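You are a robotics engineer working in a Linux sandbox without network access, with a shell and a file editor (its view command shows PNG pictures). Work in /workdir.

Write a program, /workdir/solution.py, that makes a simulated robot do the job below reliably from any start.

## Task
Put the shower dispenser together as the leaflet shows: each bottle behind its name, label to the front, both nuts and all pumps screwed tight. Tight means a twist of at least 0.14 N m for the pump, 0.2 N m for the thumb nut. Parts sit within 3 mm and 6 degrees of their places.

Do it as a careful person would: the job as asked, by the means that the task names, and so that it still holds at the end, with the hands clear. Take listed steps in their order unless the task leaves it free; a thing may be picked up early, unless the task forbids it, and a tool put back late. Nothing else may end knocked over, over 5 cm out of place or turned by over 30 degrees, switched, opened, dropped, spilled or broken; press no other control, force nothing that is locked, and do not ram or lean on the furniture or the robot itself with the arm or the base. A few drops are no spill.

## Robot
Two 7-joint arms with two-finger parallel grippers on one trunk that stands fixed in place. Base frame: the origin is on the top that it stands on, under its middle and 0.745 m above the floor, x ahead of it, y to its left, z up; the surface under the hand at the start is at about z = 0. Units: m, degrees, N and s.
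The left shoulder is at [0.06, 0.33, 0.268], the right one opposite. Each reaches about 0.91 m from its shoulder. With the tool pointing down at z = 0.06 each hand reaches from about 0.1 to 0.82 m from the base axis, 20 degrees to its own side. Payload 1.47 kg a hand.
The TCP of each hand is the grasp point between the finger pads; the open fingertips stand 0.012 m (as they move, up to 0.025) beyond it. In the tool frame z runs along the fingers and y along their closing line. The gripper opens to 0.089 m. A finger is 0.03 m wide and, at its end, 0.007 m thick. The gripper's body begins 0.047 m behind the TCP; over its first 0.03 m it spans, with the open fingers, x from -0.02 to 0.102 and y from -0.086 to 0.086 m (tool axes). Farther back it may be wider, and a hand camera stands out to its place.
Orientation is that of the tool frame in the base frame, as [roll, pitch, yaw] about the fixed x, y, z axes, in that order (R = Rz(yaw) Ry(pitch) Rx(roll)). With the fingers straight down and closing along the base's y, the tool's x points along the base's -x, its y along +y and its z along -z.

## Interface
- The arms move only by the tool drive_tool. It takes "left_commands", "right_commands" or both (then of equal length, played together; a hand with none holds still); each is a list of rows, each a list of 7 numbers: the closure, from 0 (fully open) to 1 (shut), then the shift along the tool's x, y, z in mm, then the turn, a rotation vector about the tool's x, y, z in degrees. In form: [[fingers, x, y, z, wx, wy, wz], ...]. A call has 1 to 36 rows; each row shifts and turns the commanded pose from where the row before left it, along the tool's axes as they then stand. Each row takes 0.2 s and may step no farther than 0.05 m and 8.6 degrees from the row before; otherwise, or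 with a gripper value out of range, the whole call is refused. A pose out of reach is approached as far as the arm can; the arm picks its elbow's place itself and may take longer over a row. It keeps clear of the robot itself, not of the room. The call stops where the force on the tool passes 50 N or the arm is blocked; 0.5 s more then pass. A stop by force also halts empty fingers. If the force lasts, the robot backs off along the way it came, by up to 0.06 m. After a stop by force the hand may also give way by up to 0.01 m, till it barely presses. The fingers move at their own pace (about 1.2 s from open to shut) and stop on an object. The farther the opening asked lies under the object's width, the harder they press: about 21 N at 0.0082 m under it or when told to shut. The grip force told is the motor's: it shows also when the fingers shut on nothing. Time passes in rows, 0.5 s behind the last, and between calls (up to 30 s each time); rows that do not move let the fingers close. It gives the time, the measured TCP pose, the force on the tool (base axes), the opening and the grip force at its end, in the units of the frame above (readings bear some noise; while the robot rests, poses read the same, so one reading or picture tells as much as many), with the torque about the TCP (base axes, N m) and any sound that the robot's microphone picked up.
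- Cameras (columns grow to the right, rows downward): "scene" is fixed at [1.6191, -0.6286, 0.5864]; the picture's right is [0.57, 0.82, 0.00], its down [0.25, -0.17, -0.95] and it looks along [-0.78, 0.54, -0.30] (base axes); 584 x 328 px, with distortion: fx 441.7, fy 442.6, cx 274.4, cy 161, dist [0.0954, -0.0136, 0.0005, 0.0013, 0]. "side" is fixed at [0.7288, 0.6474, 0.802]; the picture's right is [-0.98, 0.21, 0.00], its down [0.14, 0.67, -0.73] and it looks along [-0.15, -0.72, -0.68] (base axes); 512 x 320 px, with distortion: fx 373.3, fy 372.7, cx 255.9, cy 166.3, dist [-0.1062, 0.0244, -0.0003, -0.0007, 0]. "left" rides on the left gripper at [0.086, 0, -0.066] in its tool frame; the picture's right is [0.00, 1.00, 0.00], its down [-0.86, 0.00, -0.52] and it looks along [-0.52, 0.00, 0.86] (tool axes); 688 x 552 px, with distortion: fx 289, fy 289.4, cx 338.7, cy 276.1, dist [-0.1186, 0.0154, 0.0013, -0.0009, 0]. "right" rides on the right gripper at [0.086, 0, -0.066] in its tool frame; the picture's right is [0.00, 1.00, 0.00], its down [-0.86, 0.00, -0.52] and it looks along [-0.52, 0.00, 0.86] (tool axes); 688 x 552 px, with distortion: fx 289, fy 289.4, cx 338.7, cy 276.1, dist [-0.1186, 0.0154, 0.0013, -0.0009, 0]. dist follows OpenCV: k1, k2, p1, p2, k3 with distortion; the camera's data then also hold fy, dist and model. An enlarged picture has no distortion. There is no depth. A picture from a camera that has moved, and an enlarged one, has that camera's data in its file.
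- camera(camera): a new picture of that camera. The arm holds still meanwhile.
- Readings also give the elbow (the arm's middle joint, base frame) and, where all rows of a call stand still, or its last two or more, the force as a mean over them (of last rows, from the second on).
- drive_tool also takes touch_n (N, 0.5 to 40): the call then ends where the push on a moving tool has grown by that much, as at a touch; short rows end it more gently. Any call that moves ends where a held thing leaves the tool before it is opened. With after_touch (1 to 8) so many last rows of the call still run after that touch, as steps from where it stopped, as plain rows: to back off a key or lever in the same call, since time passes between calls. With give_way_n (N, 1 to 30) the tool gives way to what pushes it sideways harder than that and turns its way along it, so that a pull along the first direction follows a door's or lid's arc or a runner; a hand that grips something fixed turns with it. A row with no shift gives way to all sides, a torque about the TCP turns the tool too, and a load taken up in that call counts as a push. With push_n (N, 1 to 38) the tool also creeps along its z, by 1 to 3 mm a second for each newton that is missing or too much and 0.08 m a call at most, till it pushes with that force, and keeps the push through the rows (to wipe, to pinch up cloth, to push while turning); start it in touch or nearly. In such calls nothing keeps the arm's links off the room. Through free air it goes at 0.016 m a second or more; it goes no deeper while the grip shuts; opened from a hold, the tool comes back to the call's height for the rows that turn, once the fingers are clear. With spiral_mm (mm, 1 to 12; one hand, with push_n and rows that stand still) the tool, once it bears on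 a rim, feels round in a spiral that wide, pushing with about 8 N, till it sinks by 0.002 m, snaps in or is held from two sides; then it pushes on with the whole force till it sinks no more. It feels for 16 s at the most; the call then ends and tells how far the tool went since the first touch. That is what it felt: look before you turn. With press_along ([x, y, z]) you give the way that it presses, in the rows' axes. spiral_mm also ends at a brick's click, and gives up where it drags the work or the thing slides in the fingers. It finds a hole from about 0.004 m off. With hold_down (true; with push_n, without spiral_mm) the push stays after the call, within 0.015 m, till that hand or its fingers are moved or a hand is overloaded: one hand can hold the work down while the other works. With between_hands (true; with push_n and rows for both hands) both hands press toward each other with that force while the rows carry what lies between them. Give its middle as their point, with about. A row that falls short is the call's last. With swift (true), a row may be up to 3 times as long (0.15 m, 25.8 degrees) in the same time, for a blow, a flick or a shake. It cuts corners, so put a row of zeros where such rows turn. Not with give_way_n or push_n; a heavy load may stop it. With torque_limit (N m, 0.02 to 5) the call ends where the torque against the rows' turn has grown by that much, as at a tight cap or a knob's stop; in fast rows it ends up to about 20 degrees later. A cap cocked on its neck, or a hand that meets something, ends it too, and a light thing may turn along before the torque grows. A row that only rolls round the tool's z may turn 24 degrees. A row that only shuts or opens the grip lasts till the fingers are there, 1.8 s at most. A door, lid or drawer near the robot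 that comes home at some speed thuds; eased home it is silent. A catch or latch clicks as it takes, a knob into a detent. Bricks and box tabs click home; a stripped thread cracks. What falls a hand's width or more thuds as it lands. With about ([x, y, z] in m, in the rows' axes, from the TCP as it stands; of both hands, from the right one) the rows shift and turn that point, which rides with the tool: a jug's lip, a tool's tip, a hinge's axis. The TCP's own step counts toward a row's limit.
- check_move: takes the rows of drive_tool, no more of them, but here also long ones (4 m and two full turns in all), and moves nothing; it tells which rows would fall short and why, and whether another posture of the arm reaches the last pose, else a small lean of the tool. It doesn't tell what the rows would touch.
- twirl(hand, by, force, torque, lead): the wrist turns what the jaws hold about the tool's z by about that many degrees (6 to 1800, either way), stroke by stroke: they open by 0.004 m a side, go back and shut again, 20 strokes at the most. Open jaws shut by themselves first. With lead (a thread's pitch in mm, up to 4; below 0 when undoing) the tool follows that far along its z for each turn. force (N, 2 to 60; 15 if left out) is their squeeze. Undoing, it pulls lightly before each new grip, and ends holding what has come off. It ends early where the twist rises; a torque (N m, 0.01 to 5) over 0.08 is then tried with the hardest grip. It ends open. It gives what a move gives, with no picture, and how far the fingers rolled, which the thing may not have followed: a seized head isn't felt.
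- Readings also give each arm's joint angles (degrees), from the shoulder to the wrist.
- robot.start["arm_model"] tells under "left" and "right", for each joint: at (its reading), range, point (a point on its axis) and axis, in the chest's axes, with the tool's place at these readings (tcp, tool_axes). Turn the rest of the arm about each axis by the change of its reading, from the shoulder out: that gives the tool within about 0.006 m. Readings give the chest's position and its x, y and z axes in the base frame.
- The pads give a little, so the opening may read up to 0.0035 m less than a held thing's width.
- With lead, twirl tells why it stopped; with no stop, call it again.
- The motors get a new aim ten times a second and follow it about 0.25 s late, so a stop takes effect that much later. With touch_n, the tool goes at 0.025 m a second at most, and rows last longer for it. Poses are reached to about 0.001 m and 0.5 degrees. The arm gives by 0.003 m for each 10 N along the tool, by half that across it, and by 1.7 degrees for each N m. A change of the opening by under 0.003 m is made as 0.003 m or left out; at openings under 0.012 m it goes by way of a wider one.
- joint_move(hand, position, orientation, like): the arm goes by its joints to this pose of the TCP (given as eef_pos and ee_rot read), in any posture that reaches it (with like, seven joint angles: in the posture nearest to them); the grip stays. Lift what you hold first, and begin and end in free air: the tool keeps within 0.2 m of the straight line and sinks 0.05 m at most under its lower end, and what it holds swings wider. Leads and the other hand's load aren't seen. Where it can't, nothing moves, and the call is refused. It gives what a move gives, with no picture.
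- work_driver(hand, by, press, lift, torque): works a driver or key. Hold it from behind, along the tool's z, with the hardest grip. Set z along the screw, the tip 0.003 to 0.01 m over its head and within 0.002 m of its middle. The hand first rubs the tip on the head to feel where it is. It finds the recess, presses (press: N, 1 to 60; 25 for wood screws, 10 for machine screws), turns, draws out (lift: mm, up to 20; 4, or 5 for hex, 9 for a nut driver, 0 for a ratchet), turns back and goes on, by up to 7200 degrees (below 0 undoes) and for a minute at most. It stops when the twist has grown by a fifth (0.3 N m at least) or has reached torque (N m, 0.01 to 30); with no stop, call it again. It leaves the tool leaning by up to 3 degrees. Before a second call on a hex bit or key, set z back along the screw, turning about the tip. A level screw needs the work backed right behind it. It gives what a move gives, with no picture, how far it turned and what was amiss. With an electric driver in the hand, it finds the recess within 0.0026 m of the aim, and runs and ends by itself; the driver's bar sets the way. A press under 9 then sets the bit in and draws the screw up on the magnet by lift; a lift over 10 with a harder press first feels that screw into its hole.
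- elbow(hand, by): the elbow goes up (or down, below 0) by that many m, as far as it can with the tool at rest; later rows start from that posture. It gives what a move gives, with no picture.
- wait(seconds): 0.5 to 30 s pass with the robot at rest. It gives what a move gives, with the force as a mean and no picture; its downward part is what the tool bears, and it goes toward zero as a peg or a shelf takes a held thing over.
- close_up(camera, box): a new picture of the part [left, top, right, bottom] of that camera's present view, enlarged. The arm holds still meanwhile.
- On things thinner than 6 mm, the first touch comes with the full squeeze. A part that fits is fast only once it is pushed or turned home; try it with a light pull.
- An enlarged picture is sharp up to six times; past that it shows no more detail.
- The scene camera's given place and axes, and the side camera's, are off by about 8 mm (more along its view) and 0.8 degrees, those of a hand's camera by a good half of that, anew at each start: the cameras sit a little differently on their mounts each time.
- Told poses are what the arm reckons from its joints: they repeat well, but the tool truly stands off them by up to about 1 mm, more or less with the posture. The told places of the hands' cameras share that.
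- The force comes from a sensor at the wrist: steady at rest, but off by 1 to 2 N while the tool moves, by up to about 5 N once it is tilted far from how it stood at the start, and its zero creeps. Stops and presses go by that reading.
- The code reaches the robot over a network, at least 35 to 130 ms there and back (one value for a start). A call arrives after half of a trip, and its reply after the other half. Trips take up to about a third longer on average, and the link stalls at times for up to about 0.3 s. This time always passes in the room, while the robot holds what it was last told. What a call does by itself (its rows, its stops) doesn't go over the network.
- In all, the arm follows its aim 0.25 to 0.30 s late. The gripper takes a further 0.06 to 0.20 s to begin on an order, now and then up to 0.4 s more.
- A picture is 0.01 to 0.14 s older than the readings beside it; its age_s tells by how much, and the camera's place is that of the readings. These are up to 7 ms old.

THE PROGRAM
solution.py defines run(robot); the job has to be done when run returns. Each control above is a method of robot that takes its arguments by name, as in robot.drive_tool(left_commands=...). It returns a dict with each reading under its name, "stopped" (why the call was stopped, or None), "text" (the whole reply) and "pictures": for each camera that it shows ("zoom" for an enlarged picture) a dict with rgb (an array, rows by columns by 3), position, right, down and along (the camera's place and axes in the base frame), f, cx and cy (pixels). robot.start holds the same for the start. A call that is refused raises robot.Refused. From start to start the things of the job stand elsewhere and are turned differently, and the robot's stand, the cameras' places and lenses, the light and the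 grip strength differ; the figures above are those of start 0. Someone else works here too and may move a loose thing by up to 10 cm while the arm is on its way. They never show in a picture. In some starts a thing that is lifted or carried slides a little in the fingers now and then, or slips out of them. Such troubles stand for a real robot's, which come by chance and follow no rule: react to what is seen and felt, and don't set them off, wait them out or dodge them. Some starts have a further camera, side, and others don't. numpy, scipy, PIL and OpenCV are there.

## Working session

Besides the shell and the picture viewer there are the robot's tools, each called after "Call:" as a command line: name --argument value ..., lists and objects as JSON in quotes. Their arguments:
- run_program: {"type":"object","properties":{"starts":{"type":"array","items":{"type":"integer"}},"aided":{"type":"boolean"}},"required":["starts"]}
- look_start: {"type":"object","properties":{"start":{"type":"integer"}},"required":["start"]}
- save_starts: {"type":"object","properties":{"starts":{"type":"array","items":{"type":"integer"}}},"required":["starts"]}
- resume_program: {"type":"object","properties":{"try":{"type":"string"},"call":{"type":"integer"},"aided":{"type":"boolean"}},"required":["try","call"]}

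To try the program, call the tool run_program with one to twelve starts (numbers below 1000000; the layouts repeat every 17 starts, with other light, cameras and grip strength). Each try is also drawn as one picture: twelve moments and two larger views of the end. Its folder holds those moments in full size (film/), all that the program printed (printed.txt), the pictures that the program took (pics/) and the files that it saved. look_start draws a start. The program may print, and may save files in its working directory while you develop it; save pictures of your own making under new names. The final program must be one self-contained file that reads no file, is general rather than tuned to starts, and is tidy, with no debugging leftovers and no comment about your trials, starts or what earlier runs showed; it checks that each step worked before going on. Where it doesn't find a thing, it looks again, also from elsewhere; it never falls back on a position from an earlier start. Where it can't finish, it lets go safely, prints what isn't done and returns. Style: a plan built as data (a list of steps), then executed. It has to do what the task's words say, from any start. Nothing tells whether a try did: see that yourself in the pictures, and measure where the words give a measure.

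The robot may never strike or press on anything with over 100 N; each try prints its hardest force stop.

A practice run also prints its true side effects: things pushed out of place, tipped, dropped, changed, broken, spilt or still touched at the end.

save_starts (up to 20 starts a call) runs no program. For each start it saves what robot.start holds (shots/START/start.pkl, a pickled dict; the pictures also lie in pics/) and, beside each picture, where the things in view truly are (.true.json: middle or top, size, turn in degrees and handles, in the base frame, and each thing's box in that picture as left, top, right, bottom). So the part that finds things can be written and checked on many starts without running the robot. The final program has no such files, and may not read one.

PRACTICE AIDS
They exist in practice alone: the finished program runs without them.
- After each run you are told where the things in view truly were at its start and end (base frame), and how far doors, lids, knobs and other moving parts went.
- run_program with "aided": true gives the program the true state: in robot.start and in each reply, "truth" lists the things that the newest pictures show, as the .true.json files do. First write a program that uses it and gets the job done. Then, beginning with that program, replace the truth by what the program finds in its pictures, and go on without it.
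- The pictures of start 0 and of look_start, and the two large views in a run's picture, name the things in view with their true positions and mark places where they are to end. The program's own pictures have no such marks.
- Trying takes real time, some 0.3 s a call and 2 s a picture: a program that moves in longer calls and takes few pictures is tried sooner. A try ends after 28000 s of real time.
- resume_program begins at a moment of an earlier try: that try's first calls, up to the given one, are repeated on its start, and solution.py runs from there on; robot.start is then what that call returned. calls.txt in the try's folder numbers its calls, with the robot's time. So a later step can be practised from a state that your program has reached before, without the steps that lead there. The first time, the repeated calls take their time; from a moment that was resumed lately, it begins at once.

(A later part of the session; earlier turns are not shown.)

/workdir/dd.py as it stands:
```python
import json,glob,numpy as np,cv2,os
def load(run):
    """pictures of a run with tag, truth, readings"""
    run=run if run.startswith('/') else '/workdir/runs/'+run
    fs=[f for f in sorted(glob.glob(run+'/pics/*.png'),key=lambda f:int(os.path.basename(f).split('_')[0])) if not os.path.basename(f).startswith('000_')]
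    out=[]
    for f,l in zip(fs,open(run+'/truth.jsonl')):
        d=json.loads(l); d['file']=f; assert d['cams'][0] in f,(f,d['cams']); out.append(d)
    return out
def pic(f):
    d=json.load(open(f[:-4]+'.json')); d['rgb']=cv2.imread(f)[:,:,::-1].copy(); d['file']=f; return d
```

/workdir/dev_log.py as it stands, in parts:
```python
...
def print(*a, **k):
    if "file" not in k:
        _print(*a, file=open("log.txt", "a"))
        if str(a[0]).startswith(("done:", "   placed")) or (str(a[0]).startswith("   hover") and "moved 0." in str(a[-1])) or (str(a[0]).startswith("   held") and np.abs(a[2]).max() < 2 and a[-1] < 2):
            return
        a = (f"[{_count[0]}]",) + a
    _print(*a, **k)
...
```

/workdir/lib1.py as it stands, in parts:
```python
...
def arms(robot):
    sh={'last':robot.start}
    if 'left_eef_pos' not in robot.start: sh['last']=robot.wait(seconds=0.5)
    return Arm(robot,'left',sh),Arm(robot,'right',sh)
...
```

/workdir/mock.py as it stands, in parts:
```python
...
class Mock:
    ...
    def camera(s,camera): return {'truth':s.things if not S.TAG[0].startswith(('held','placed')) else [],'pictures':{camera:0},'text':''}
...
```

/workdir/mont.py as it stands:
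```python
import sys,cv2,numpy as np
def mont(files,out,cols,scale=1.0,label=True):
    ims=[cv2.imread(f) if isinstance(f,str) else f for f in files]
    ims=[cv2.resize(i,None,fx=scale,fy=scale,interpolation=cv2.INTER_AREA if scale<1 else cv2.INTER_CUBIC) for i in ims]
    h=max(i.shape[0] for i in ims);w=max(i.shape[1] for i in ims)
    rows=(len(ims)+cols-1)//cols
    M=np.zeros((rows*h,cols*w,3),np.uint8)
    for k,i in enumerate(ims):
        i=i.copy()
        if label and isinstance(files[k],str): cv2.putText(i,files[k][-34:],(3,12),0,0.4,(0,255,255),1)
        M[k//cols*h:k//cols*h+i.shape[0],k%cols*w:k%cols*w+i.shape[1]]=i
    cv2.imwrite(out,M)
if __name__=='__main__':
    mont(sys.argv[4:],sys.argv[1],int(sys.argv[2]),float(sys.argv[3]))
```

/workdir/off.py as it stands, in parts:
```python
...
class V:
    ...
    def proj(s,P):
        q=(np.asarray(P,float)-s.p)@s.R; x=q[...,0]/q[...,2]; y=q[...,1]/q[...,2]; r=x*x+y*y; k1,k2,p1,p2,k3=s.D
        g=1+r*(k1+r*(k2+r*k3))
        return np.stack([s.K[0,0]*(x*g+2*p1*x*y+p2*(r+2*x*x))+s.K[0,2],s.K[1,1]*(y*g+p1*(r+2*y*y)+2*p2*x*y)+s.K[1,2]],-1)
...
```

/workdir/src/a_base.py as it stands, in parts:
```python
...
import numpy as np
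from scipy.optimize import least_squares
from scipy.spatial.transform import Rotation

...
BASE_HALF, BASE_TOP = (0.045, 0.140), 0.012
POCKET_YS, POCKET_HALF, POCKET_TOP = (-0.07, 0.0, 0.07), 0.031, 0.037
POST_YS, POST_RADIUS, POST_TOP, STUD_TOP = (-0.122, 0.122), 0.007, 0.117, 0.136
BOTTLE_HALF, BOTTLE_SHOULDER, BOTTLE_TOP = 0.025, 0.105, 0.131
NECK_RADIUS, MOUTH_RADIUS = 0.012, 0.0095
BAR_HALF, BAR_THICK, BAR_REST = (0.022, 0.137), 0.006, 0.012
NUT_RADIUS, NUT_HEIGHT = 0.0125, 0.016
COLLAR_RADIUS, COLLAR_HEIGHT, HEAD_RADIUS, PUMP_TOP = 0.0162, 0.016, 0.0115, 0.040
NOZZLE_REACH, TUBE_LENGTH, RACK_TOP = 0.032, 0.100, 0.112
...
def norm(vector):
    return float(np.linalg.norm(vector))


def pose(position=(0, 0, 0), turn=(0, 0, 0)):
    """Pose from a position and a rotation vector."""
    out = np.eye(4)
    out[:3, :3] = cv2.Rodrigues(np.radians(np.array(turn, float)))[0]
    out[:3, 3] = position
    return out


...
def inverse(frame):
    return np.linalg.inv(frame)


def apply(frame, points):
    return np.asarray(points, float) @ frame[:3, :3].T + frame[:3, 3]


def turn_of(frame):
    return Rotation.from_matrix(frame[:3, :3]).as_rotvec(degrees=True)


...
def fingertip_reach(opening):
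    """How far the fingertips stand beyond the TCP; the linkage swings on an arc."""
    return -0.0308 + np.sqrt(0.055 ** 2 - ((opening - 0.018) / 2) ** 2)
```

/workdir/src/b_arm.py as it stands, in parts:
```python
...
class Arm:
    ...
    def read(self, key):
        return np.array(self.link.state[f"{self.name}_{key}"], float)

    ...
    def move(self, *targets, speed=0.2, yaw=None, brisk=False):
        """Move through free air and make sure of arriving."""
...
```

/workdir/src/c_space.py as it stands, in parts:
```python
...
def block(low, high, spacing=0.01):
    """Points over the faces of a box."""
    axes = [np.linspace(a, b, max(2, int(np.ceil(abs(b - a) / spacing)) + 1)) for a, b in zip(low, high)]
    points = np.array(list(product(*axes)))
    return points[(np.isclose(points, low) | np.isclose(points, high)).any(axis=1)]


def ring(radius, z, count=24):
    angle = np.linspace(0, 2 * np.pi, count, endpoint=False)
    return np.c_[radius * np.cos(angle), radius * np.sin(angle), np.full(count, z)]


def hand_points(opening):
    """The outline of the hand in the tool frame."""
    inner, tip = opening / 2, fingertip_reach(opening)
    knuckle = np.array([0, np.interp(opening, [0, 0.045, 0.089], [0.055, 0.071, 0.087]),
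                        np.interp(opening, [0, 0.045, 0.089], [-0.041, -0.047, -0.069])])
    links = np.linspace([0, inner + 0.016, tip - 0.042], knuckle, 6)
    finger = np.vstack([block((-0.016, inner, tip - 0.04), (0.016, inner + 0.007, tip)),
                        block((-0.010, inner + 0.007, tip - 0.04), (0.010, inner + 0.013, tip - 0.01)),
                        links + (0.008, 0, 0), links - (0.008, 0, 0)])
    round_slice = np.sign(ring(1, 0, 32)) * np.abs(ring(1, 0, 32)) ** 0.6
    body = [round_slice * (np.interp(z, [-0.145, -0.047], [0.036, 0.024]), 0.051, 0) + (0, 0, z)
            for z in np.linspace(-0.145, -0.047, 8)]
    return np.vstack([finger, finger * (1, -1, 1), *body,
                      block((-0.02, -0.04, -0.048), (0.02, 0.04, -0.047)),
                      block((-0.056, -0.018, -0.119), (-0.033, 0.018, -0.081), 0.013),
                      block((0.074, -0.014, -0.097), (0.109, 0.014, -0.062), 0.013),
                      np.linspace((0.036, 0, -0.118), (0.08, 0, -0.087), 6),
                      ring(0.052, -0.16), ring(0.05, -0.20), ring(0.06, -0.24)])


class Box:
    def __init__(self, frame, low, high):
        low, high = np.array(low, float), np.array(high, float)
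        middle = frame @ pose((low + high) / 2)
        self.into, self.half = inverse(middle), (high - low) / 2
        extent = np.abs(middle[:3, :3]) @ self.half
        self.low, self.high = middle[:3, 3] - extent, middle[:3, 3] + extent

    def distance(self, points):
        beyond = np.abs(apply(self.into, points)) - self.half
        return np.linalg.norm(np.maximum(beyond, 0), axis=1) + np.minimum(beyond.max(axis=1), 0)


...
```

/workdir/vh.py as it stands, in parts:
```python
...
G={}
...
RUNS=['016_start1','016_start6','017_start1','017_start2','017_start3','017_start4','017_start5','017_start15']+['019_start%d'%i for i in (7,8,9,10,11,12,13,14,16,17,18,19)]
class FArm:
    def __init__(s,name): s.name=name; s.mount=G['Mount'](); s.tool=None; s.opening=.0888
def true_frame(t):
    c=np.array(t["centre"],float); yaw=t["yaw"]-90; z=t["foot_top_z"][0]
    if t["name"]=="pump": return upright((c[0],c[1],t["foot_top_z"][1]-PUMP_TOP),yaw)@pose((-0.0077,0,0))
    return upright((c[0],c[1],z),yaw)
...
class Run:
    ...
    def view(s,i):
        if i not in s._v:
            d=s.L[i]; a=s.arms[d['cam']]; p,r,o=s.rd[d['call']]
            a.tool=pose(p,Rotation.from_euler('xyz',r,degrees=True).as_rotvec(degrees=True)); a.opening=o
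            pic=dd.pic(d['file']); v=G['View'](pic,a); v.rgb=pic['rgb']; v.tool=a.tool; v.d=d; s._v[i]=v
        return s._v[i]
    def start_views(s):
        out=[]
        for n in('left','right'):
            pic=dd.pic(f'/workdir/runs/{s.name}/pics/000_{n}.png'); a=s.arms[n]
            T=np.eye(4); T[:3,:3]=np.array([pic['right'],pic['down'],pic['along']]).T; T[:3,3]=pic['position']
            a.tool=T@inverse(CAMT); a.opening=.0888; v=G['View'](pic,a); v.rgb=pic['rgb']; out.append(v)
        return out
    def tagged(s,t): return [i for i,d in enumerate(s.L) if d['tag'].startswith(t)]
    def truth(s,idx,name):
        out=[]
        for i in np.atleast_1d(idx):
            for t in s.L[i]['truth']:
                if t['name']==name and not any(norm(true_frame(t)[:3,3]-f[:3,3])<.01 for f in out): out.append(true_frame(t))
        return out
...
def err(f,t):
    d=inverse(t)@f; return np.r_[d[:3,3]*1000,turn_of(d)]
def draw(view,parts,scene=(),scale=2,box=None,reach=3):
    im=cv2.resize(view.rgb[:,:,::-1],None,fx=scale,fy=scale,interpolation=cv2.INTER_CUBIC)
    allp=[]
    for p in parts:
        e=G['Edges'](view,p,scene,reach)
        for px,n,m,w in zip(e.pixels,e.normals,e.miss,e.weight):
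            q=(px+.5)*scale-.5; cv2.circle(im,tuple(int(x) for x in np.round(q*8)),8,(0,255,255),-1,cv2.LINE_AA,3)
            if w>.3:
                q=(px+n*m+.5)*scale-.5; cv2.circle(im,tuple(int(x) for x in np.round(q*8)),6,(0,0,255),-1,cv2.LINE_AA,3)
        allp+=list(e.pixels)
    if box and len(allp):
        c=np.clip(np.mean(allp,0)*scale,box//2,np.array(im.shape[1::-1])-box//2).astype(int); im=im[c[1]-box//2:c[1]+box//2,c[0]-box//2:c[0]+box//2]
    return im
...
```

View /workdir/v/a.png

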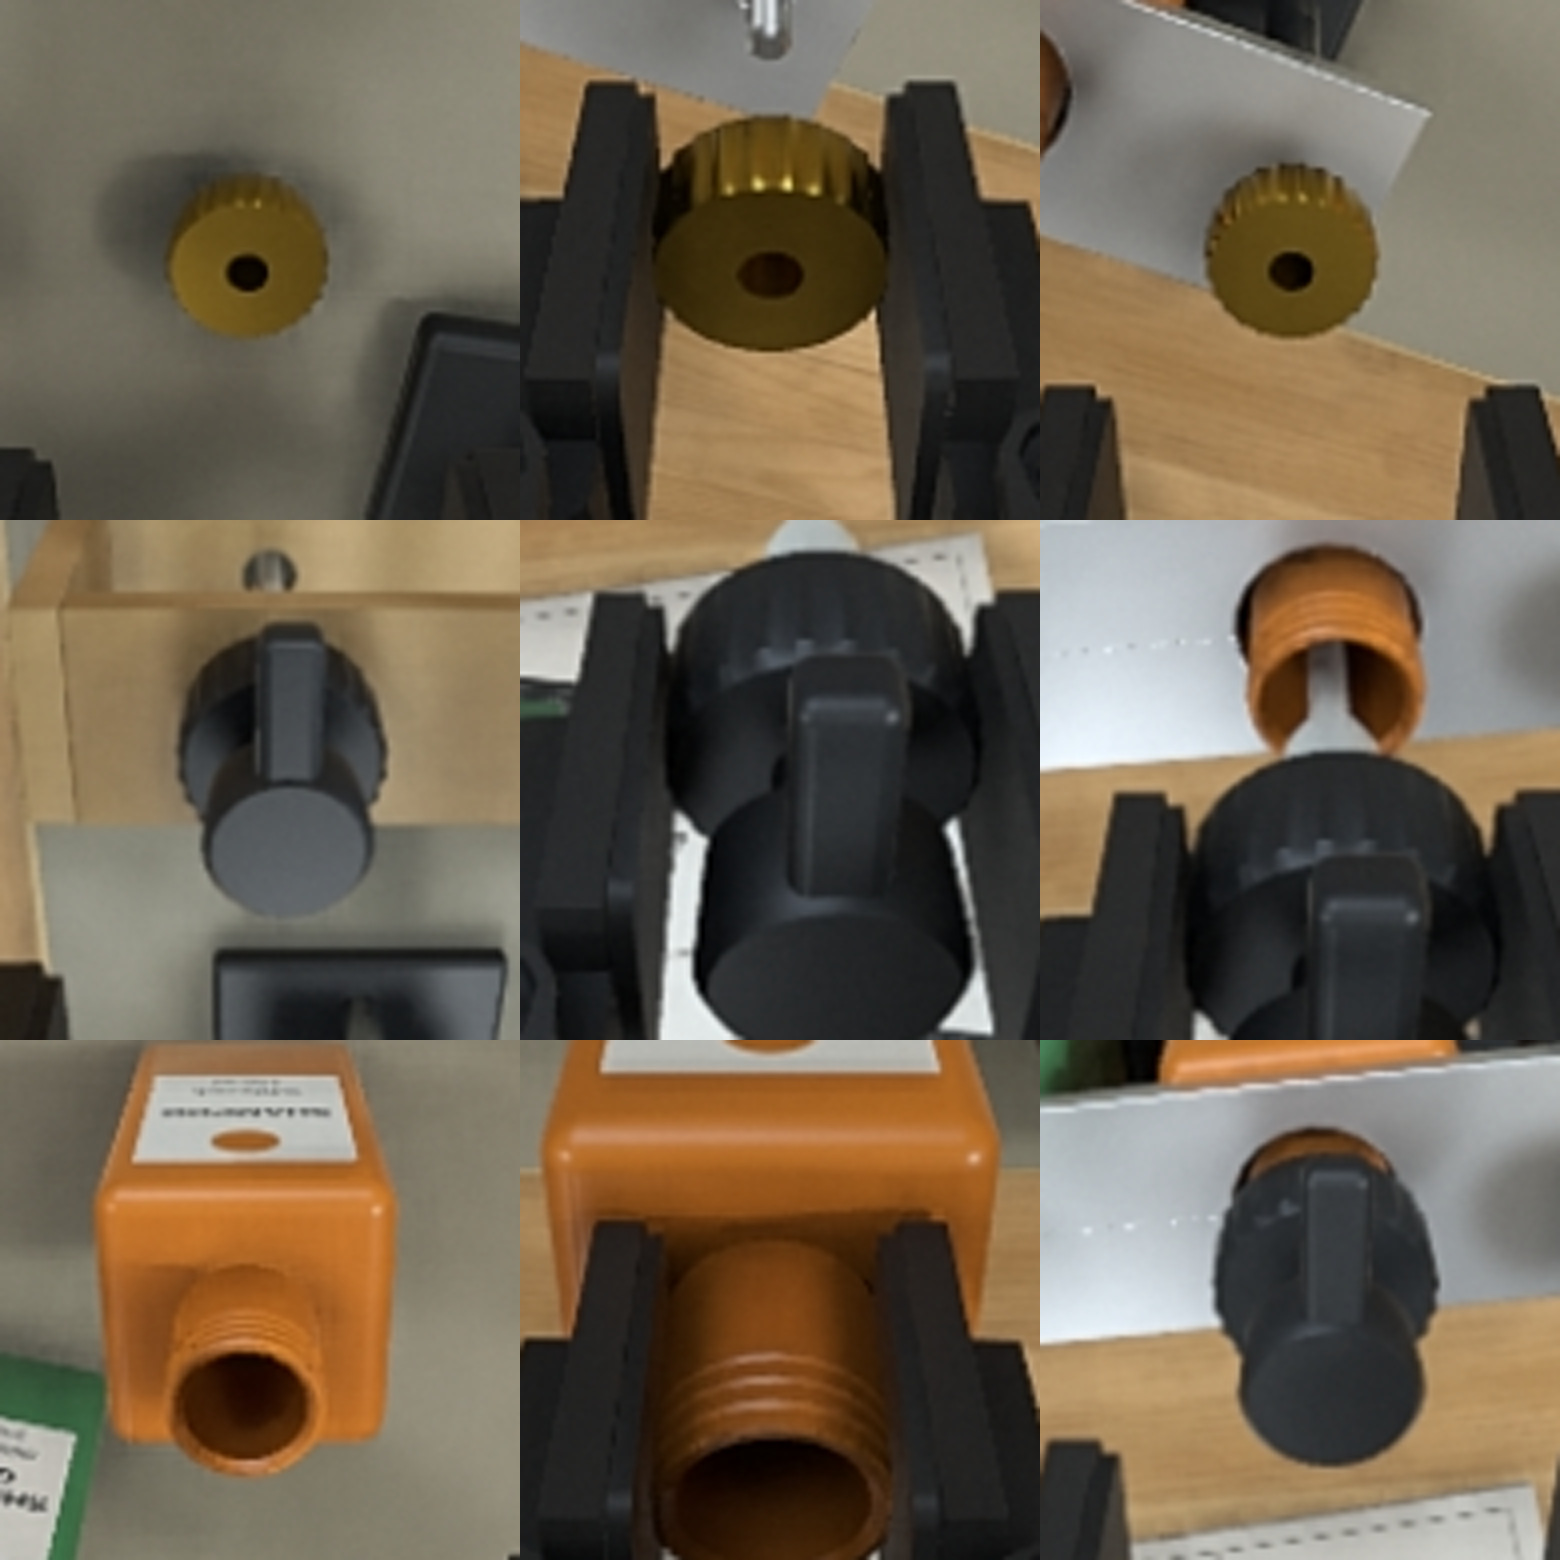

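```bash
cd /workdir; cat > st1.py <<'E'
import dd,numpy as np,cv2,off
from vh import RUNS,true_frame,apply,inverse
rng=np.random.default_rng(0)
S={};W=[]
def samp(v,P):
    uv=v.proj(P); q=(P-v.p)@v.R
    ok=(q[:,2]>0)&(uv[:,0]>2)&(uv[:,0]<685)&(uv[:,1]>2)&(uv[:,1]<310)&(np.hypot(q[:,0],q[:,1])<1.9*q[:,2])
    uv=uv[ok].round().astype(int); return v.rgb[uv[:,1],uv[:,0]].astype(float)
def U(n,lo,hi): return rng.uniform(lo,hi,(n,3))
for r in RUNS:
    L=dd.load(r); H=[true_frame(t) for d in L for t in d['truth'] if t['name']=='dispenser holder'][0]
    for d in L[:8]:
        v=off.V(dd.pic(d['file']))
        b=samp(v,apply(H,U(400,(.055,-.15,0),(.105,.15,0))))
        if len(b)<30: continue
        w=np.median(b,0); W.append(w)
        def add(k,P):
            c=samp(v,P)
            if len(c): S.setdefault(k,[]).append(c/w)
        add('board',apply(H,U(60,(.055,-.15,0),(.105,.15,0))))
        add('board2',apply(H,U(60,(-.09,-.13,0),(-.06,.13,0))))
        add('wood',apply(H,U(60,(-.16,-.2,-.009),(-.12,.2,-.009))))
        add('wood',apply(H,U(30,(.205,-.1,-.009),(.22,.1,-.009))))
        add('holder',apply(H,U(60,(-.035,-.12,.012),(.02,.12,.012))))
        add('rack',apply(H,U(30,(-.005,.262,.112),(.02,.278,.112))))
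        for t in d['truth']:
            F=true_frame(t); n=t['name']
            if 'bottle' in n: add(n,apply(F,U(40,(-.015,-.015,.02),(.015,.015,.1))))
            if n=='thumb nut': add(n,apply(F,U(20,(-.005,-.005,.008),(.005,.005,.012))))
            if n=='pump': add(n,apply(F,U(20,(-.005,-.005,.008),(.005,.005,.035))))
            if n=='locking bar': add(n,apply(F,U(30,(-.015,.02,.006),(.015,.05,.006))))
W=np.array(W); np.set_printoptions(precision=2,suppress=True,linewidth=200)
print('board rgb',np.percentile(W,[0,10,50,90,100],axis=0).T, 'r/g',np.percentile(W[:,0]/W[:,1],[0,50,100]),'b/g',np.percentile(W[:,2]/W[:,1],[0,50,100]))
im=np.full((900,1500,3),255,np.uint8)
cols={'board':(128,128,128),'board2':(170,170,170),'wood':(120,190,230),'rack':(60,120,160),'holder':(0,0,0),'shampoo bottle':(0,100,255),'shower gel bottle':(0,160,0),'hand soap bottle':(255,0,0),'thumb nut':(0,220,220),'pump':(200,0,200),'locking bar':(255,255,0)}
for k,c in S.items():
    c=np.vstack(c); m=c.mean(1)+.05; a=(c[:,0]-c[:,1])/m; b=(c[:,1]-c[:,2])/m; l=np.log(m)
    print('%18s'%k,'L',np.percentile(l,[2,10,50,90,98]),'a',np.percentile(a,[2,10,50,90,98]),'b',np.percentile(b,[2,10,50,90,98]))
    for i in rng.choice(len(c),1500):
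        cv2.circle(im,(int(400+a[i]*330),int(520-b[i]*330)),1,cols[k],-1); cv2.circle(im,(int(1250+l[i]*200),int(520-b[i]*330)),1,cols[k],-1)
for x in np.arange(-1,1.6,.5):
    cv2.line(im,(int(400+x*330),0),(int(400+x*330),900),(220,220,220)); cv2.line(im,(0,int(520-x*330)),(1500,int(520-x*330)),(220,220,220))
cv2.imwrite('v/a.png',im)
E
cat > src/d_sight.py <<'E'
class Mount: pass
E
python3 st1.py
```

```text
board rgb [[ 93.  106.7 133.5 169.2 194. ]
 [ 84.   94.9 120.  152.1 175. ]
 [ 66.   79.  100.5 123.  152. ]] r/g [0.98 1.13 1.24] b/g [0.76 0.82 0.91]
             board L [-0.19 -0.07  0.05  0.11  0.23] a [-0.02 -0.01  0.    0.01  0.03] b [-0.03 -0.02 -0.    0.02  0.04]
            board2 L [-0.33 -0.19  0.02  0.11  0.21] a [-0.02 -0.01  0.    0.02  0.04] b [-0.03 -0.01  0.01  0.02  0.05]
              wood L [-0.21 -0.07  0.1   0.34  0.5 ] a [-0.06  0.17  0.21  0.26  0.29] b [-0.13  0.18  0.23  0.26  0.29]
            holder L [-2.52 -2.11 -1.23 -0.7  -0.43] a [-0.13 -0.08 -0.04  0.03  0.12] b [-0.21 -0.16 -0.11 -0.03  0.1 ]
       locking bar L [-0.04  0.14  0.39  0.7   0.83] a [-0.12 -0.09 -0.06 -0.04 -0.03] b [-0.23 -0.19 -0.15 -0.13 -0.11]
              pump L [-2.39 -1.93 -1.29 -0.55 -0.22] a [-0.09 -0.06 -0.01  0.08  0.18] b [-0.19 -0.15 -0.07  0.05  0.15]
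         thumb nut L [-2.23 -1.36 -0.72  0.19  0.54] a [-0.09  0.09  0.27  0.47  0.8 ] b [0.01 0.42 0.69 0.86 0.97]
              rack L [-0.48 -0.34 -0.14  0.05  0.21] a [0.07 0.08 0.13 0.18 0.21] b [0.03 0.05 0.13 0.2  0.24]
    shampoo bottle L [-0.86 -0.64 -0.4   0.05  0.43] a [0.01 0.44 0.63 0.7  0.78] b [-0.05  0.28  0.55  0.64  0.7 ]
  hand soap bottle L [-0.83 -0.66 -0.39  0.06  0.35] a [-0.42 -0.38 -0.33 -0.14  0.02] b [-0.73 -0.65 -0.58 -0.32 -0.03]
 shower gel bottle L [-1.16 -0.79 -0.39  0.06  0.44] a [-0.69 -0.63 -0.56 -0.31 -0.02] b [-0.11  0.11  0.32  0.41  0.48]
```

View /workdir/v/a.png

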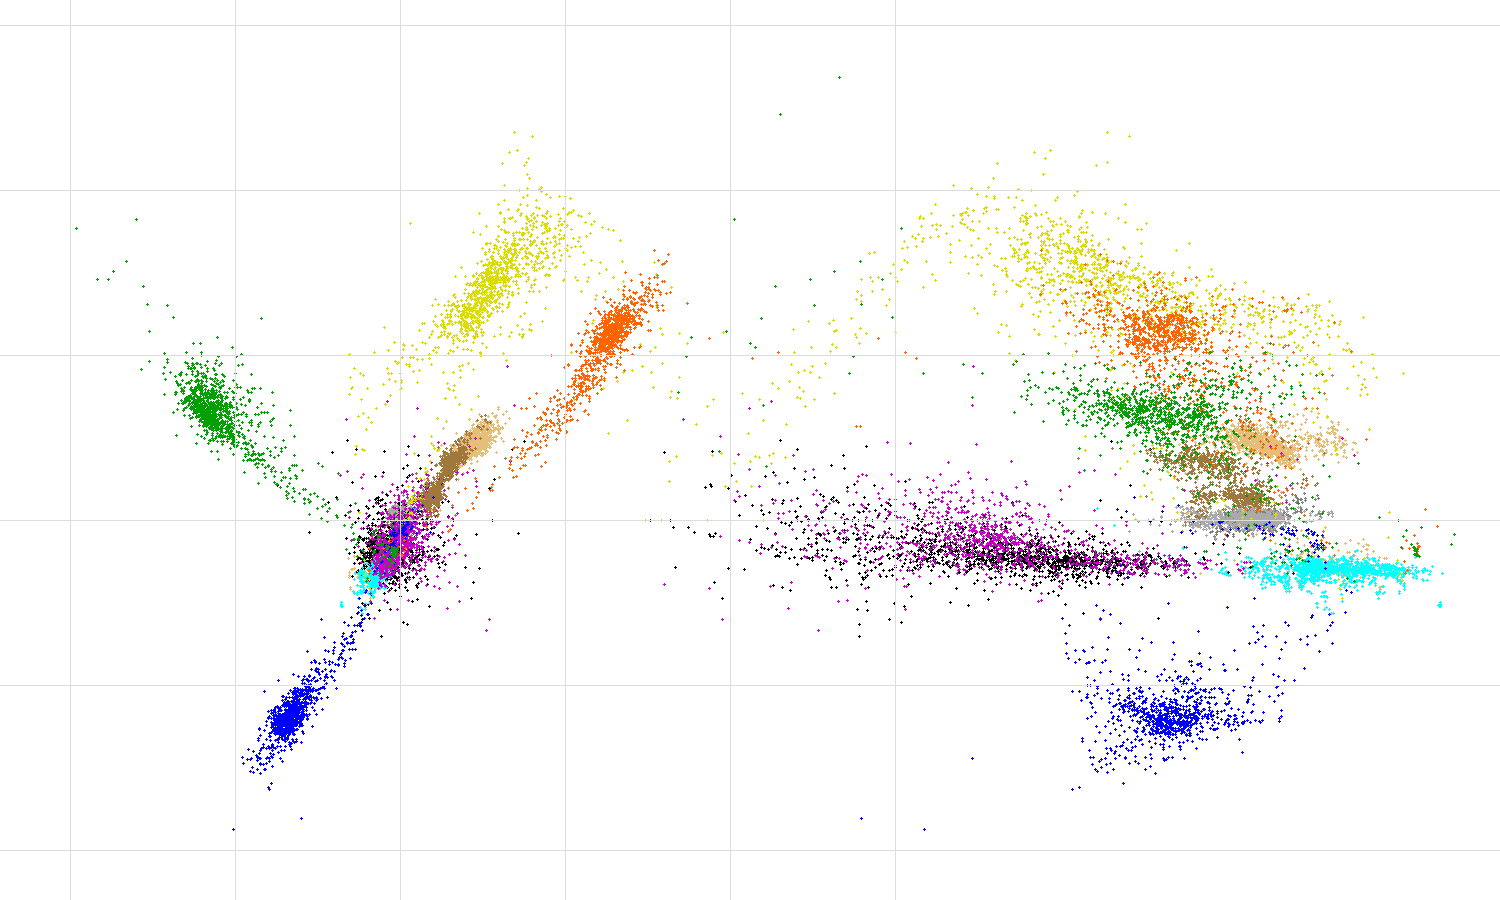

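```bash
cd /workdir; grep -h "   held" runs/01[5679]_*/log.txt | python3 -c "
import sys,re,numpy as np
n=0
for l in sys.stdin:
    n+=1
    v=np.array(re.search(r'\[(.*)\]',l)[1].split(),float); rest=l.split(']')[1].split()
    if abs(v).max()>1.6 or abs(float(rest[0]))>1.5 or rest[2] not in ('0','None'): print(l.strip())
print(n)"; for f in runs/01[5679]_*/log.txt; do grep -H "   placed" $f | python3 -c "
import sys,re,numpy as np
for l in sys.stdin:
    v=np.array(re.search(r'\[(.*)\]',l)[1].split(),float); rest=l.split(']')[1].split()
    if abs(v).max()>2.2 or rest[2] not in ('0','None','1'): print(l.strip()[5:])"; done
```

```text
held locking bar [ 0.1 -1.7  0.1] -0.2 tilt 0
held thumb nut 1 [-2.8  0.4 -0.3] 0.1 tilt 0
held pump 1 [-1.   1.5  0.7] 0.0 tilt 1
held pump 2 [-2.3  1.1  0.3] -0.1 tilt 0
held pump 3 [-1.8  1.5  1. ] -0.2 tilt 0
held locking bar [-0.1 -0.2 -3. ] -0.0 tilt 0
held thumb nut 2 [ 0.  -0.3 -0.1] -0.1 tilt 1
held pump 2 [-0.6  0.8  4.7] 0.1 tilt 1
held shampoo bottle [-0.2 -0.1 -0.4] 0.1 tilt 1
held thumb nut 1 [ 0.8 -1.5 -0.1] 0.6 tilt 1
held thumb nut 2 [ 0.8  0.3 -0.4] 0.7 tilt 1
held pump 1 [-0.7 -0.   5. ] 0.2 tilt 1
held pump 1 [1.5 1.8 1.7] -0.1 tilt 3
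held pump 3 [ 0.5 -1.5  0.5] 0.1 tilt 1
held locking bar [-0.5 -0.2 -1.8] 0.0 tilt 0
held pump 1 [-0.5  0.4  4.4] 0.0 tilt 1
held hand soap bottle [ 0.4 -0.4 -0.8] -0.0 tilt 1
held thumb nut 1 [ 0.7 -0.1  0.2] 0.6 tilt 1
held thumb nut 2 [ 0.3  0.5 -0.3] 0.5 tilt 1
held pump 2 [-0.3  1.   5.3] -0.2 tilt 2
held shower gel bottle [ 0.1 -0.6 -6.6] 0.2 tilt 0
held thumb nut 1 [ 0.4 -0.6 -0.4] -0.4 tilt 1
held pump 3 [ 0.9 -1.1  0.2] -0.2 tilt 1
held shampoo bottle [ 0.9 -0.9  0.2] 0.1 tilt 1
held pump 1 [0.5 0.1 1.1] 0.0 tilt 1
held thumb nut 1 [0.2 0.7 0.1] -0.2 tilt 1
held pump 3 [-1.1  0.3  5.4] -0.2 tilt 2
143
```

```bash
cd /workdir; python3 - <<'E'
import re
s=open('src/a_base.py').read()
s=s.replace("from scipy.optimize import least_squares\n","from scipy.spatial import ConvexHull\n")
open('src/a_base.py','w').write(s)
E
cat > src/d_sight.py <<'E'


# ---------------------------------------------------------------- what things look like

def drum(radius, low, high, y=0.0):
    return np.vstack([ring(radius, low), ring(radius, high)]) + (0, y, 0)


def brick(low, high, rounding=0.0):
    corners = np.array(list(product(*zip(np.add(low, rounding), np.subtract(high, rounding)))))
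    ball = np.array([way for way in product((-1, 0, 1), repeat=3) if any(way)], float)
    ball *= rounding / np.linalg.norm(ball, axis=1, keepdims=True)
    return np.unique((corners[:, None] + ball).reshape(-1, 3).round(6), axis=0)


class Shape:
    """Convex pieces that make the silhouette, and rims: flat loops, each running anticlockwise
    round what has its colour."""

    def __init__(self, pieces, rims=(), silhouette=True):
        self.pieces, self.rims, self.silhouette = pieces, rims, silhouette
        faces = [np.unique(ConvexHull(piece).equations.round(6), axis=0) for piece in pieces]
        self.planes, self.firsts = np.vstack(faces), np.cumsum([0] + [len(face) for face in faces[:-1]])

    def blocks(self, eye, points, limit):
        """Whether the rays from the eye through the points enter the shape before this share of the way."""
        gap = -(self.planes[:, :3] @ eye + self.planes[:, 3]) - 0.0005
        rate = (points - eye) @ self.planes[:, :3].T + 1e-12
        enter = np.maximum.reduceat(np.where(rate < 0, gap / rate, 0), self.firsts, axis=1)
        leave = np.minimum.reduceat(np.where(rate > 0, gap / rate, limit), self.firsts, axis=1)
        return (enter < np.minimum(leave, limit)).any(axis=1)


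@dataclass(frozen=True)
class Rim:
    loop: np.ndarray
    facing: tuple = (0, 0, 1)
    colour: str = None


LABEL = np.array([(BOTTLE_HALF, y, z) for y, z in ((-0.019, 0.039), (0.019, 0.039), (0.019, 0.094), (-0.019, 0.094))])
BAR_FACE = np.array([(x, y, 1) for x, y in ((-1, -1), (1, -1), (1, 1), (-1, 1))]) * (*BAR_HALF, BAR_THICK)
BAR_HOLES = [ring(0.014, BAR_THICK) + (0, y, 0) for y in POCKET_YS] + [ring(0.0043, BAR_THICK) + (0, y, 0) for y in POST_YS]
NECK = drum(NECK_RADIUS, BOTTLE_SHOULDER, BOTTLE_TOP)
MOUTH = Rim(ring(MOUTH_RADIUS, BOTTLE_TOP), colour="dark")

SHAPES = {
    "holder": Shape([brick((-BASE_HALF[0], -BASE_HALF[1], 0), (*BASE_HALF, BASE_TOP), 0.002),
                     *[brick((-POCKET_HALF, y - POCKET_HALF, 0), (POCKET_HALF, y + POCKET_HALF, POCKET_TOP))
                       for y in POCKET_YS]]),
    "post": Shape([drum(POST_RADIUS, BASE_TOP, POST_TOP), drum(0.003, POST_TOP, STUD_TOP)]),
    "bottle": Shape([brick((-BOTTLE_HALF, -BOTTLE_HALF, 0), (BOTTLE_HALF, BOTTLE_HALF, BOTTLE_SHOULDER), 0.003), NECK],
                    [MOUTH, Rim(LABEL, (1, 0, 0), "pale")]),
    "bar": Shape([brick((-BAR_HALF[0], -BAR_HALF[1], 0), (*BAR_HALF, BAR_THICK))],
                 [Rim(BAR_FACE), *[Rim(hole[::-1]) for hole in BAR_HOLES]], silhouette=False),
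    "nut": Shape([drum(NUT_RADIUS, 0.005, NUT_HEIGHT), drum(0.007, 0, 0.005)],
                 [Rim(ring(0.0034, NUT_HEIGHT), colour="dark")]),
    "pump": Shape([drum(COLLAR_RADIUS, 0, COLLAR_HEIGHT), drum(0.005, COLLAR_HEIGHT, 0.026),
                   drum(HEAD_RADIUS, 0.026, PUMP_TOP), brick((0, -0.004, 0.032), (NOZZLE_REACH, 0.004, 0.038), 0.001)]),
}

# Hues as (red - green, green - blue) over brightness, in light that makes the work board grey.
HUES = {"orange": (0.63, 0.55), "green": (-0.56, 0.32), "blue": (-0.33, -0.58), "brass": (0.27, 0.72)}


@dataclass(eq=False)
class Part:
    name: str
    kind: str
    colour: str
    frame: np.ndarray = None


class Lens:
    """How a hand camera truly sits on its mount, and how it renders the work board's colour."""

    def __init__(self):
        self.frame = np.eye(4)
        self.board = np.array([133.0, 120.0, 100.0])


class View:
    """One picture of a hand camera."""

    def __init__(self, picture, arm):
        self.rgb, self.lens = cv2.GaussianBlur(picture["rgb"].astype(np.float32), (0, 0), 0.7), arm.lens
        axes = Rotation.from_matrix(np.array([picture["right"], picture["down"], picture["along"]]).T)
        self.told = pose(picture["position"], axes.as_rotvec(degrees=True))
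        self.focal = np.array([picture["f"], picture.get("fy", picture["f"])])
        self.centre = np.array([picture["cx"], picture["cy"]])
        self.distortion = picture.get("dist", [0] * 5)
        self.clear, self.maps = self.beside_hand(arm), {}

    @property
    def frame(self):
        return self.told @ self.lens.frame

    def project(self, local):
        """Pixels of points in the camera's frame; those beside or behind it land far outside."""
        depth = np.maximum(local[..., 2], np.hypot(local[..., 0], local[..., 1]) / 2.2 + 1e-9)
        x, y = local[..., 0] / depth, local[..., 1] / depth
        k1, k2, p1, p2, k3 = self.distortion
        r = x * x + y * y
        gain = 1 + r * (k1 + r * (k2 + r * k3))
        bent = [x * gain + 2 * p1 * x * y + p2 * (r + 2 * x * x), y * gain + p1 * (r + 2 * y * y) + 2 * p2 * x * y]
        return np.where(depth[..., None] > local[..., 2:], -1000, np.stack(bent, -1) * self.focal + self.centre)

    def pixels(self, points):
        return self.project(apply(inverse(self.frame), points))

    def beside_hand(self, arm):
        """An image that is 1 where the hand does not hide the scene."""
        clear = np.zeros(self.rgb.shape[:2], np.float32)
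        clear[3:-3, 3:-3] = 1
        for piece in hand_pieces(arm.opening):
            pixels = self.pixels(apply(arm.tool, piece))
            pixels = pixels[pixels[:, 0] > -1000]
            if len(pixels) > 2:
                cv2.fillConvexPoly(clear, cv2.convexHull(pixels.astype(np.int32)), 0)
        return cv2.erode(clear, np.ones((5, 5)))

    def map(self, colour):
        """An image that is about 1 where the picture has this colour and lower elsewhere."""
        key = (colour, *self.lens.board)
        if key not in self.maps:
            red, green, blue = cv2.split(self.rgb / self.lens.board.astype(np.float32))
            level = (red + green + blue) / 3 + 0.05
            warm, yellow, light = (red - green) / level, (green - blue) / level, np.log(level)
            if colour in HUES:
                image = 1 - np.hypot(warm - HUES[colour][0], yellow - HUES[colour][1]) / 0.6
            elif colour == "black":
                image = np.clip(-light, -0.3, 1.3) - 1.5 * np.maximum(np.hypot(warm, yellow + 0.07) - 0.15, 0)
            elif colour == "steel":
                image = 0.9 + 0.6 * light - 4 * np.minimum(np.hypot(warm + 0.06, yellow + 0.16), 0.3)
            elif colour == "pale":
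                image = 1 - np.hypot(warm + 0.03, yellow + 0.08) / 0.6 + 0.5 * np.minimum(light, 0)
            else:
                image = -light
            self.maps[key] = image.astype(np.float32)
        return self.maps[key]


def sample(image, pixels):
    """Values of an image at any array of pixels; 0 outside it."""
    flat = np.ascontiguousarray(pixels, np.float32).reshape(-1, 2)
    grid = np.resize(flat, (len(flat) // 1000 + 1, 1000, 2)) if len(flat) else np.zeros((1, 1, 2), np.float32)
    values = cv2.remap(image, grid, None, cv2.INTER_LINEAR).reshape(-1, *image.shape[2:])
    return values[:len(flat)].reshape(*pixels.shape[:-1], *image.shape[2:])


def in_sight(view, points, others):
    """Which points are in the picture and hidden neither by the hand nor by other parts."""
    seen = sample(view.clear, view.pixels(points)) > 0.99
    for other in others:
        into = inverse(other.frame)
        seen[seen] = ~SHAPES[other.kind].blocks(apply(into, view.frame[:3, 3]), apply(into, points[seen]), 0.995)
    return seen


# ---------------------------------------------------------------- fitting shapes to pictures

def along(loop, spacing):
    """Evenly spaced points round a loop, and its direction at each."""
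    sides = np.roll(loop, -1, axis=0) - loop
    lengths = np.linalg.norm(sides, axis=1) + 1e-12
    ends = np.cumsum(lengths)
    marks = (np.arange(max(8, ends[-1] // spacing)) + 0.5) / max(8, ends[-1] // spacing) * ends[-1]
    side = np.searchsorted(ends, marks)
    ways = sides[side] / lengths[side, None]
    return loop[side] + ways * (marks - ends[side] + lengths[side])[:, None], ways


class Edges:
    """Points on the edges that a part should show in a view, and how far off the picture has them."""

    def __init__(self, view, part, others, reach):
        shape, seen_from = SHAPES[part.kind], inverse(view.frame) @ part.frame
        eye = inverse(seen_from)[:3, 3]
        spacing, loops = max(norm(eye) / 80, 0.0015), []
        for piece in shape.pieces if shape.silhouette else ():
            local = apply(seen_from, piece)
            if local[:, 2].min() > 0.01:
                hull = cv2.convexHull((local[:, :2] / local[:, 2:]).astype(np.float32), clockwise=True, returnPoints=False)
                loops.append((*along(piece[hull[:, 0]], spacing), part.colour, 9.0))
        for rim in shape.rims:
            way = eye - rim.loop.mean(axis=0)
            if way @ rim.facing > 0.2 * norm(way):
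                loops.append((*along(rim.loop, spacing), rim.colour or part.colour, 0.99))
        found = [np.zeros((0, 9))]
        others = [other for other in others if other is not part]
        steps = np.arange(-reach - 2, reach + 2.1, 0.5)
        for points, ways, colour, limit in loops:
            keep = ~shape.blocks(eye, points, limit)
            keep[keep] = in_sight(view, apply(part.frame, points[keep]), others)
            points, ways = points[keep], ways[keep]
            pixels = view.project(apply(seen_from, points))
            normals = (view.project(apply(seen_from, points + 1e-4 * ways)) - pixels) @ [[0, 1], [-1, 0]]
            normals /= np.linalg.norm(normals, axis=1, keepdims=True) + 1e-12
            line = pixels[:, None] + normals[:, None] * steps[:, None]
            profile = sample(view.map(colour), line)
            fall = (profile[:, :-4] - profile[:, 4:]) * (sample(view.clear, line)[:, 2:-2] > 0.99)
            peaks = (fall[:, 1:-1] >= fall[:, :-2]) & (fall[:, 1:-1] > fall[:, 2:])
            best = np.argmax(fall[:, 1:-1] * peaks / (1 + (steps[3:-3] / reach) ** 2), axis=1)
            before, peak, after = (fall[np.arange(len(best)), best + k] for k in range(3))
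            miss = steps[3 + best] + 0.25 * np.clip((after - before) / (2 * peak - before - after + 1e-6), -1, 1)
            weight = np.clip(peak / 0.2 - 0.25, 0, 1) * peaks[np.arange(len(best)), best]
            found.append(np.c_[points, pixels, normals, miss, weight])
        found = np.vstack(found)
        self.points, self.pixels, self.normals = found[:, :3], found[:, 3:5], found[:, 5:7]
        self.miss, self.weight = found[:, 7], found[:, 8]
        local = apply(seen_from, self.points)
        slope = np.stack([((view.project(local + 1e-5 * axis) - self.pixels) * self.normals).sum(axis=1) / 1e-5
                          for axis in np.eye(3)], axis=1)
        own = slope @ seen_from[:3, :3]
        self.by_part = np.c_[own, np.radians(np.cross(self.points, own))]
        self.by_lens = -np.c_[slope, np.radians(np.cross(local, slope))]


def fit(views, spreads, others=(), reaches=(8, 5, 3, 2, 2)):
    """Move parts and lenses, each by about its spread (three shifts, three turns) at most, until the
    parts' edges lie on those in the views. Gives for each part the share of its edges that do."""
    bodies = list(spreads)
    parts = [body for body in bodies if isinstance(body, Part)]
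    starts, scale = [body.frame for body in bodies], np.concatenate([spreads[body] for body in bodies]) + 1e-9
    for reach in reaches:
        edges = {(view, part): Edges(view, part, others, reach) for view, part in product(views, parts)}
        slopes = np.vstack([np.hstack([edge.by_part * (body is part) + edge.by_lens * (body is view.lens)
                                       for body in bodies]) for (view, part), edge in edges.items()]) * scale
        miss, weight = (np.concatenate([getattr(edge, key) for edge in edges.values()]) for key in ("miss", "weight"))
        moved = [inverse(start) @ body.frame for start, body in zip(starts, bodies)]
        strayed = np.concatenate([np.r_[move[:3, 3], turn_of(move)] for move in moved]) / scale * (scale > 1e-8)
        step = np.zeros(len(scale))
        for _ in range(6):
            trust = 0.3 * weight / (1 + ((miss - slopes @ step) / (0.25 * reach)) ** 2)
            step = np.linalg.solve(slopes.T @ (slopes * trust[:, None]) + np.eye(len(scale)),
                                   slopes.T @ (trust * miss) - strayed)
        for body, change in zip(bodies, (step * scale).reshape(-1, 6)):
            body.frame = body.frame @ pose(change[:3], change[3:])
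    matched = {part: np.concatenate([edges[view, part].weight * (np.abs(edges[view, part].miss) < 1.3) for view in views])
               for part in parts}
    return {part: float(shares.sum() / (len(shares) + 3)) for part, shares in matched.items()}
E
python3 - <<'E'
s=open('/workdir/src/c_space.py').read()
old=s[s.index("def hand_points"):s.index("class Box")]
new='''def hand_pieces(opening):
    """The fingers, their links and the hand's body, as clouds of points in the tool frame."""
    inner, tip = opening / 2, fingertip_reach(opening)
    knuckle = np.array([0, np.interp(opening, [0, 0.045, 0.089], [0.055, 0.071, 0.087]),
                        np.interp(opening, [0, 0.045, 0.089], [-0.041, -0.047, -0.069])])
    link = np.linspace([0, inner + 0.016, tip - 0.042], knuckle, 6)
    root = np.linspace([0, inner + 0.003, tip - 0.042], [0, 0.015, -0.06], 6)
    finger = [np.vstack([block((-0.016, inner, tip - 0.04), (0.016, inner + 0.007, tip)),
                         block((-0.010, inner + 0.007, tip - 0.04), (0.010, inner + 0.013, tip - 0.01))]),
              np.vstack([bar + (x, 0, 0) for bar in (link, root) for x in (-0.011, 0.011)])]
    round_slice = np.sign(ring(1, 0, 32)) * np.abs(ring(1, 0, 32)) ** 0.6
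    body = [round_slice * (np.interp(z, [-0.145, -0.047], [0.036, 0.024]), 0.051, 0) + (0, 0, z)
            for z in np.linspace(-0.145, -0.047, 8)]
    return [*finger, *[piece * (1, -1, 1) for piece in finger],
            np.vstack([*body, block((-0.02, -0.04, -0.048), (0.02, 0.04, -0.047))])]


def hand_points(opening):
    """The outline of the hand, with its plug, camera and wrist."""
    return np.vstack([*hand_pieces(opening),
                      block((-0.056, -0.018, -0.119), (-0.033, 0.018, -0.081), 0.013),
                      block((0.074, -0.014, -0.097), (0.109, 0.014, -0.062), 0.013),
                      np.linspace((0.036, 0, -0.118), (0.08, 0, -0.087), 6),
                      ring(0.052, -0.16), ring(0.05, -0.20), ring(0.06, -0.24)])


'''
open('/workdir/src/c_space.py','w').write(s.replace(old,new))
s=open('/workdir/vh.py').read().replace("s.mount=G['Mount']()","s.lens=G['Lens']()").replace("v.rgb=pic['rgb']","v.raw=pic['rgb']").replace("view.rgb[:,:,::-1]","view.raw[:,:,::-1]")
open('/workdir/vh.py','w').write(s)
E
cat > t1.py <<'E'
from vh import *
import mont,time
for rn in RUNS:
    R=Run(rn); idx=R.tagged('survey'); V=[R.view(i) for i in idx]
    Ht=R.truth(idx,'dispenser holder')[0]; Bt=R.truth(idx,'locking bar')[0]
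    H=Part('h','holder','black',Ht@pose((.003,-.002,0),(0,0,1))); B=Part('b','bar','steel',Bt)
    for n,a in R.arms.items():
        P=apply(Ht,block((.06,-.12,0),(.1,.12,0.0001))); c=np.vstack([sample(v.rgb,v.pixels(P))[in_sight(v,P,[])] for v in V if v.lens is a.lens]); a.lens.board=np.median(c,0)
    t=time.time()
    L={a.lens:(.005,)*3+(.5,)*3 for a in R.arms.values()}
    s=fit(V,{H:(.02,.02,.001,0,0,5),**L},[H],(10,6,4))
    s=fit(V,{H:(.02,.02,.001,0,0,5),B:(.02,.02,.001,0,0,5),**L},[H,B],(5,3,2,2))
    print(rn,np.round(list(s.values()),2).tolist(),err(H.frame,Ht),err(B.frame,Bt),*[err(l.frame,np.eye(4)) for l in L],round(time.time()-t,1))
    if rn=='019_start7':
        ims=[draw(V[i],[H,B],[H,B],1) for i in (0,1,4,6)]+[draw(R.view(i),[],[],1) for i in (9,21)]
        for im,v in zip(ims,[V[i] for i in (0,1,4,6)]+[R.view(9),R.view(21)]): im[v.clear<.5]+=np.array([0,0,60],np.uint8)
        mont.mont(ims,'v/a.png',3,.95)
E
python3 t1.py
```

```text
016_start1 [0.93, 0.69] [-1.  -0.4 -1.1 -0.  -0.   0.4] [-0.8  0.8  1.2 -0.  -0.   0.2] [-0.7 -4.1  0.3  0.5  0.2 -0.7] [-0.6 -0.  -0.5 -0.2  0.6 -0.7] 0.5
016_start6 [0.9, 0.79] [-0.3  0.2 -1.  -0.  -0.   0. ] [-0.6 -0.1  1.2  0.  -0.  -0.1] [ 5.  -1.6  5.   0.1  0.2  0.2] [ 3.8  5.1  0.8  0.2 -0.1  0.4] 0.4
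017_start1 [0.93, 0.69] [-1.  -0.4 -1.1 -0.  -0.   0.4] [-0.7  0.8  1.1  0.  -0.   0.2] [-1.2 -3.6  0.2  0.6  0.3 -0.6] [-0.8  0.1 -0.7 -0.2  0.6 -0.7] 0.4
017_start2 [0.92, 0.83] [ 0.   0.7 -1.1 -0.  -0.  -0. ] [ 0.2  0.9  0.9  0.  -0.  -0.1] [ 3.1 -1.   0.4 -0.1 -0.3 -0.4] [ 3.8  3.3 -5.7  0.1 -0.4  0.2] 0.4
017_start3 [0.88, 0.8] [-0.  -0.9 -0.8 -0.  -0.   0.4] [-0.4  0.4  0.7 -0.  -0.   0.3] [ 1.4  6.2  8.7 -0.   0.2 -0.3] [ 2.5 -0.4 -6.4 -0.4  0.2 -0.1] 0.6
017_start4 [0.97, 0.82] [-0.9  0.5 -0.6 -0.  -0.   0. ] [-0.1  0.5  0.1 -0.  -0.  -0.2] [ -1.8  -2.7 -10.2  -0.2   0.1   0.6] [-0.6  1.6 -3.5 -0.7  0.1  0.3] 0.5
017_start5 [0.96, 0.89] [ 0.2 -0.2 -0.9 -0.  -0.   0. ] [ 0.4  0.   0.9  0.  -0.  -0. ] [ 6.  -0.8  4.7 -0.5  0.5 -0.1] [ 3.8  0.5 -6.1  0.2  0.2 -0.2] 0.4
017_start15 [0.94, 0.82] [ 1.  -0.2 -0.5 -0.  -0.   0.1] [ 0.8 -0.7  0.9 -0.  -0.   0. ] [-1.  -5.   2.5 -0.2  0.4  0. ] [-0.1 -0.1  8.  -0.8 -0.1  0.4] 0.4
019_start7 [0.95, 0.79] [-0.6 -0.2 -1.1 -0.  -0.   0.1] [-0.6 -0.3  0.7 -0.  -0.  -0. ] [ 1.8 -2.9 -7.6 -0.1 -1.  -0. ] [ 0.6  3.9 -1.  -0.4  0.2  0.1] 0.4
019_start8 [0.94, 0.84] [ 0.4  0.8 -0.7 -0.  -0.  -0.5] [ 0.3 -0.2  0.9  0.  -0.  -0.5] [-4.6 -1.2 -1.7 -0.1 -0.3  0.8] [ 3.3 -0.4  3.6 -0.  -0.3  0.7] 0.4
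019_start9 [0.96, 0.9] [-0.9  0.4 -0.8 -0.  -0.  -0.1] [-0.2  0.2  0.9  0.  -0.  -0.2] [ 4.5 -1.7 -0.6 -0.2 -0.3 -0.2] [-3.6 -3.4 -1.7  0.2  0.1 -0.1] 0.4
019_start10 [0.95, 0.88] [-0.3  0.2 -0.7 -0.  -0.  -0.1] [-0.4 -0.1  0.8  0.  -0.  -0.2] [-0.6  1.1  0.3 -0.2 -0.2  0.7] [ 5.9 -3.7  1.9  0.1  0.2  0.3] 0.4
019_start11 [0.92, 0.74] [-0.4 -1.  -1.  -0.  -0.   0.6] [-0.1  0.5  1.3  0.  -0.   0.5] [-0.7  2.5  9.8 -0.1  0.5 -0.4] [-1.6 -1.8 -0.5 -0.2  0.3 -0.8] 0.4
019_start12 [0.97, 0.9] [-0.1  0.2 -0.9  0.  -0.  -0.3] [ 0.4 -0.5  0.8  0.  -0.  -0.3] [  2.5   0.5 -12.8  -0.1  -0.2   0.2] [-1.8 -7.7  5.1  0.1  0.1 -0.2] 0.4
019_start13 [0.94, 0.91] [-0.7 -0.  -0.9 -0.  -0.  -0. ] [-0.3 -0.1  1.   0.  -0.  -0.1] [ 1.9 -3.6 -5.  -0.  -0.2 -0.2] [ 3.5  1.4  5.9 -0.6 -0.3 -0. ] 0.4
019_start14 [0.95, 0.94] [-0.5  0.4 -0.8 -0.  -0.   0. ] [-0.3  0.5  0.5  0.  -0.  -0. ] [-4.2  0.2 -3.6  0.3  0.2  0.1] [ 0.2  1.  -7.1  0.2  0.  -0.1] 0.4
019_start16 [0.95, 0.89] [-0.8  0.6 -0.6 -0.  -0.   0.3] [-0.7  1.4  0.6 -0.  -0.   0.2] [ 2.  -1.5  0.3  0.5 -0.1 -0.3] [ 0.2  0.5 -0.7  0.1 -0.3 -0.7] 0.4
019_start17 [0.91, 0.89] [-0.4 -0.2 -0.6 -0.  -0.  -0.3] [-0.6 -1.   0.7 -0.  -0.  -0.3] [ 1.6 -0.6  0.5  0.2 -0.   0.2] [ 1.4 -1.9  0.2 -0.3 -0.4 -0.1] 0.4
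019_start18 [0.94, 0.69] [-0.6 -0.4 -1.2 -0.  -0.   0. ] [-0.3 -0.   1.3  0.  -0.  -0.2] [ 2.2 -4.7 -3.2 -0.6 -0.1  0.2] [ 0.3  1.3  2.3 -0.1 -0.2 -0. ] 0.4
019_start19 [0.95, 0.77] [-0.5 -0.4 -1.4 -0.  -0.   0.2] [-0.3  0.2  1.   0.  -0.   0.1] [ 8.9  1.3 -0.5  0.1  0.2  0.2] [ -0.7  -0.1 -11.4   0.3  -0.1  -0.1] 0.4
```

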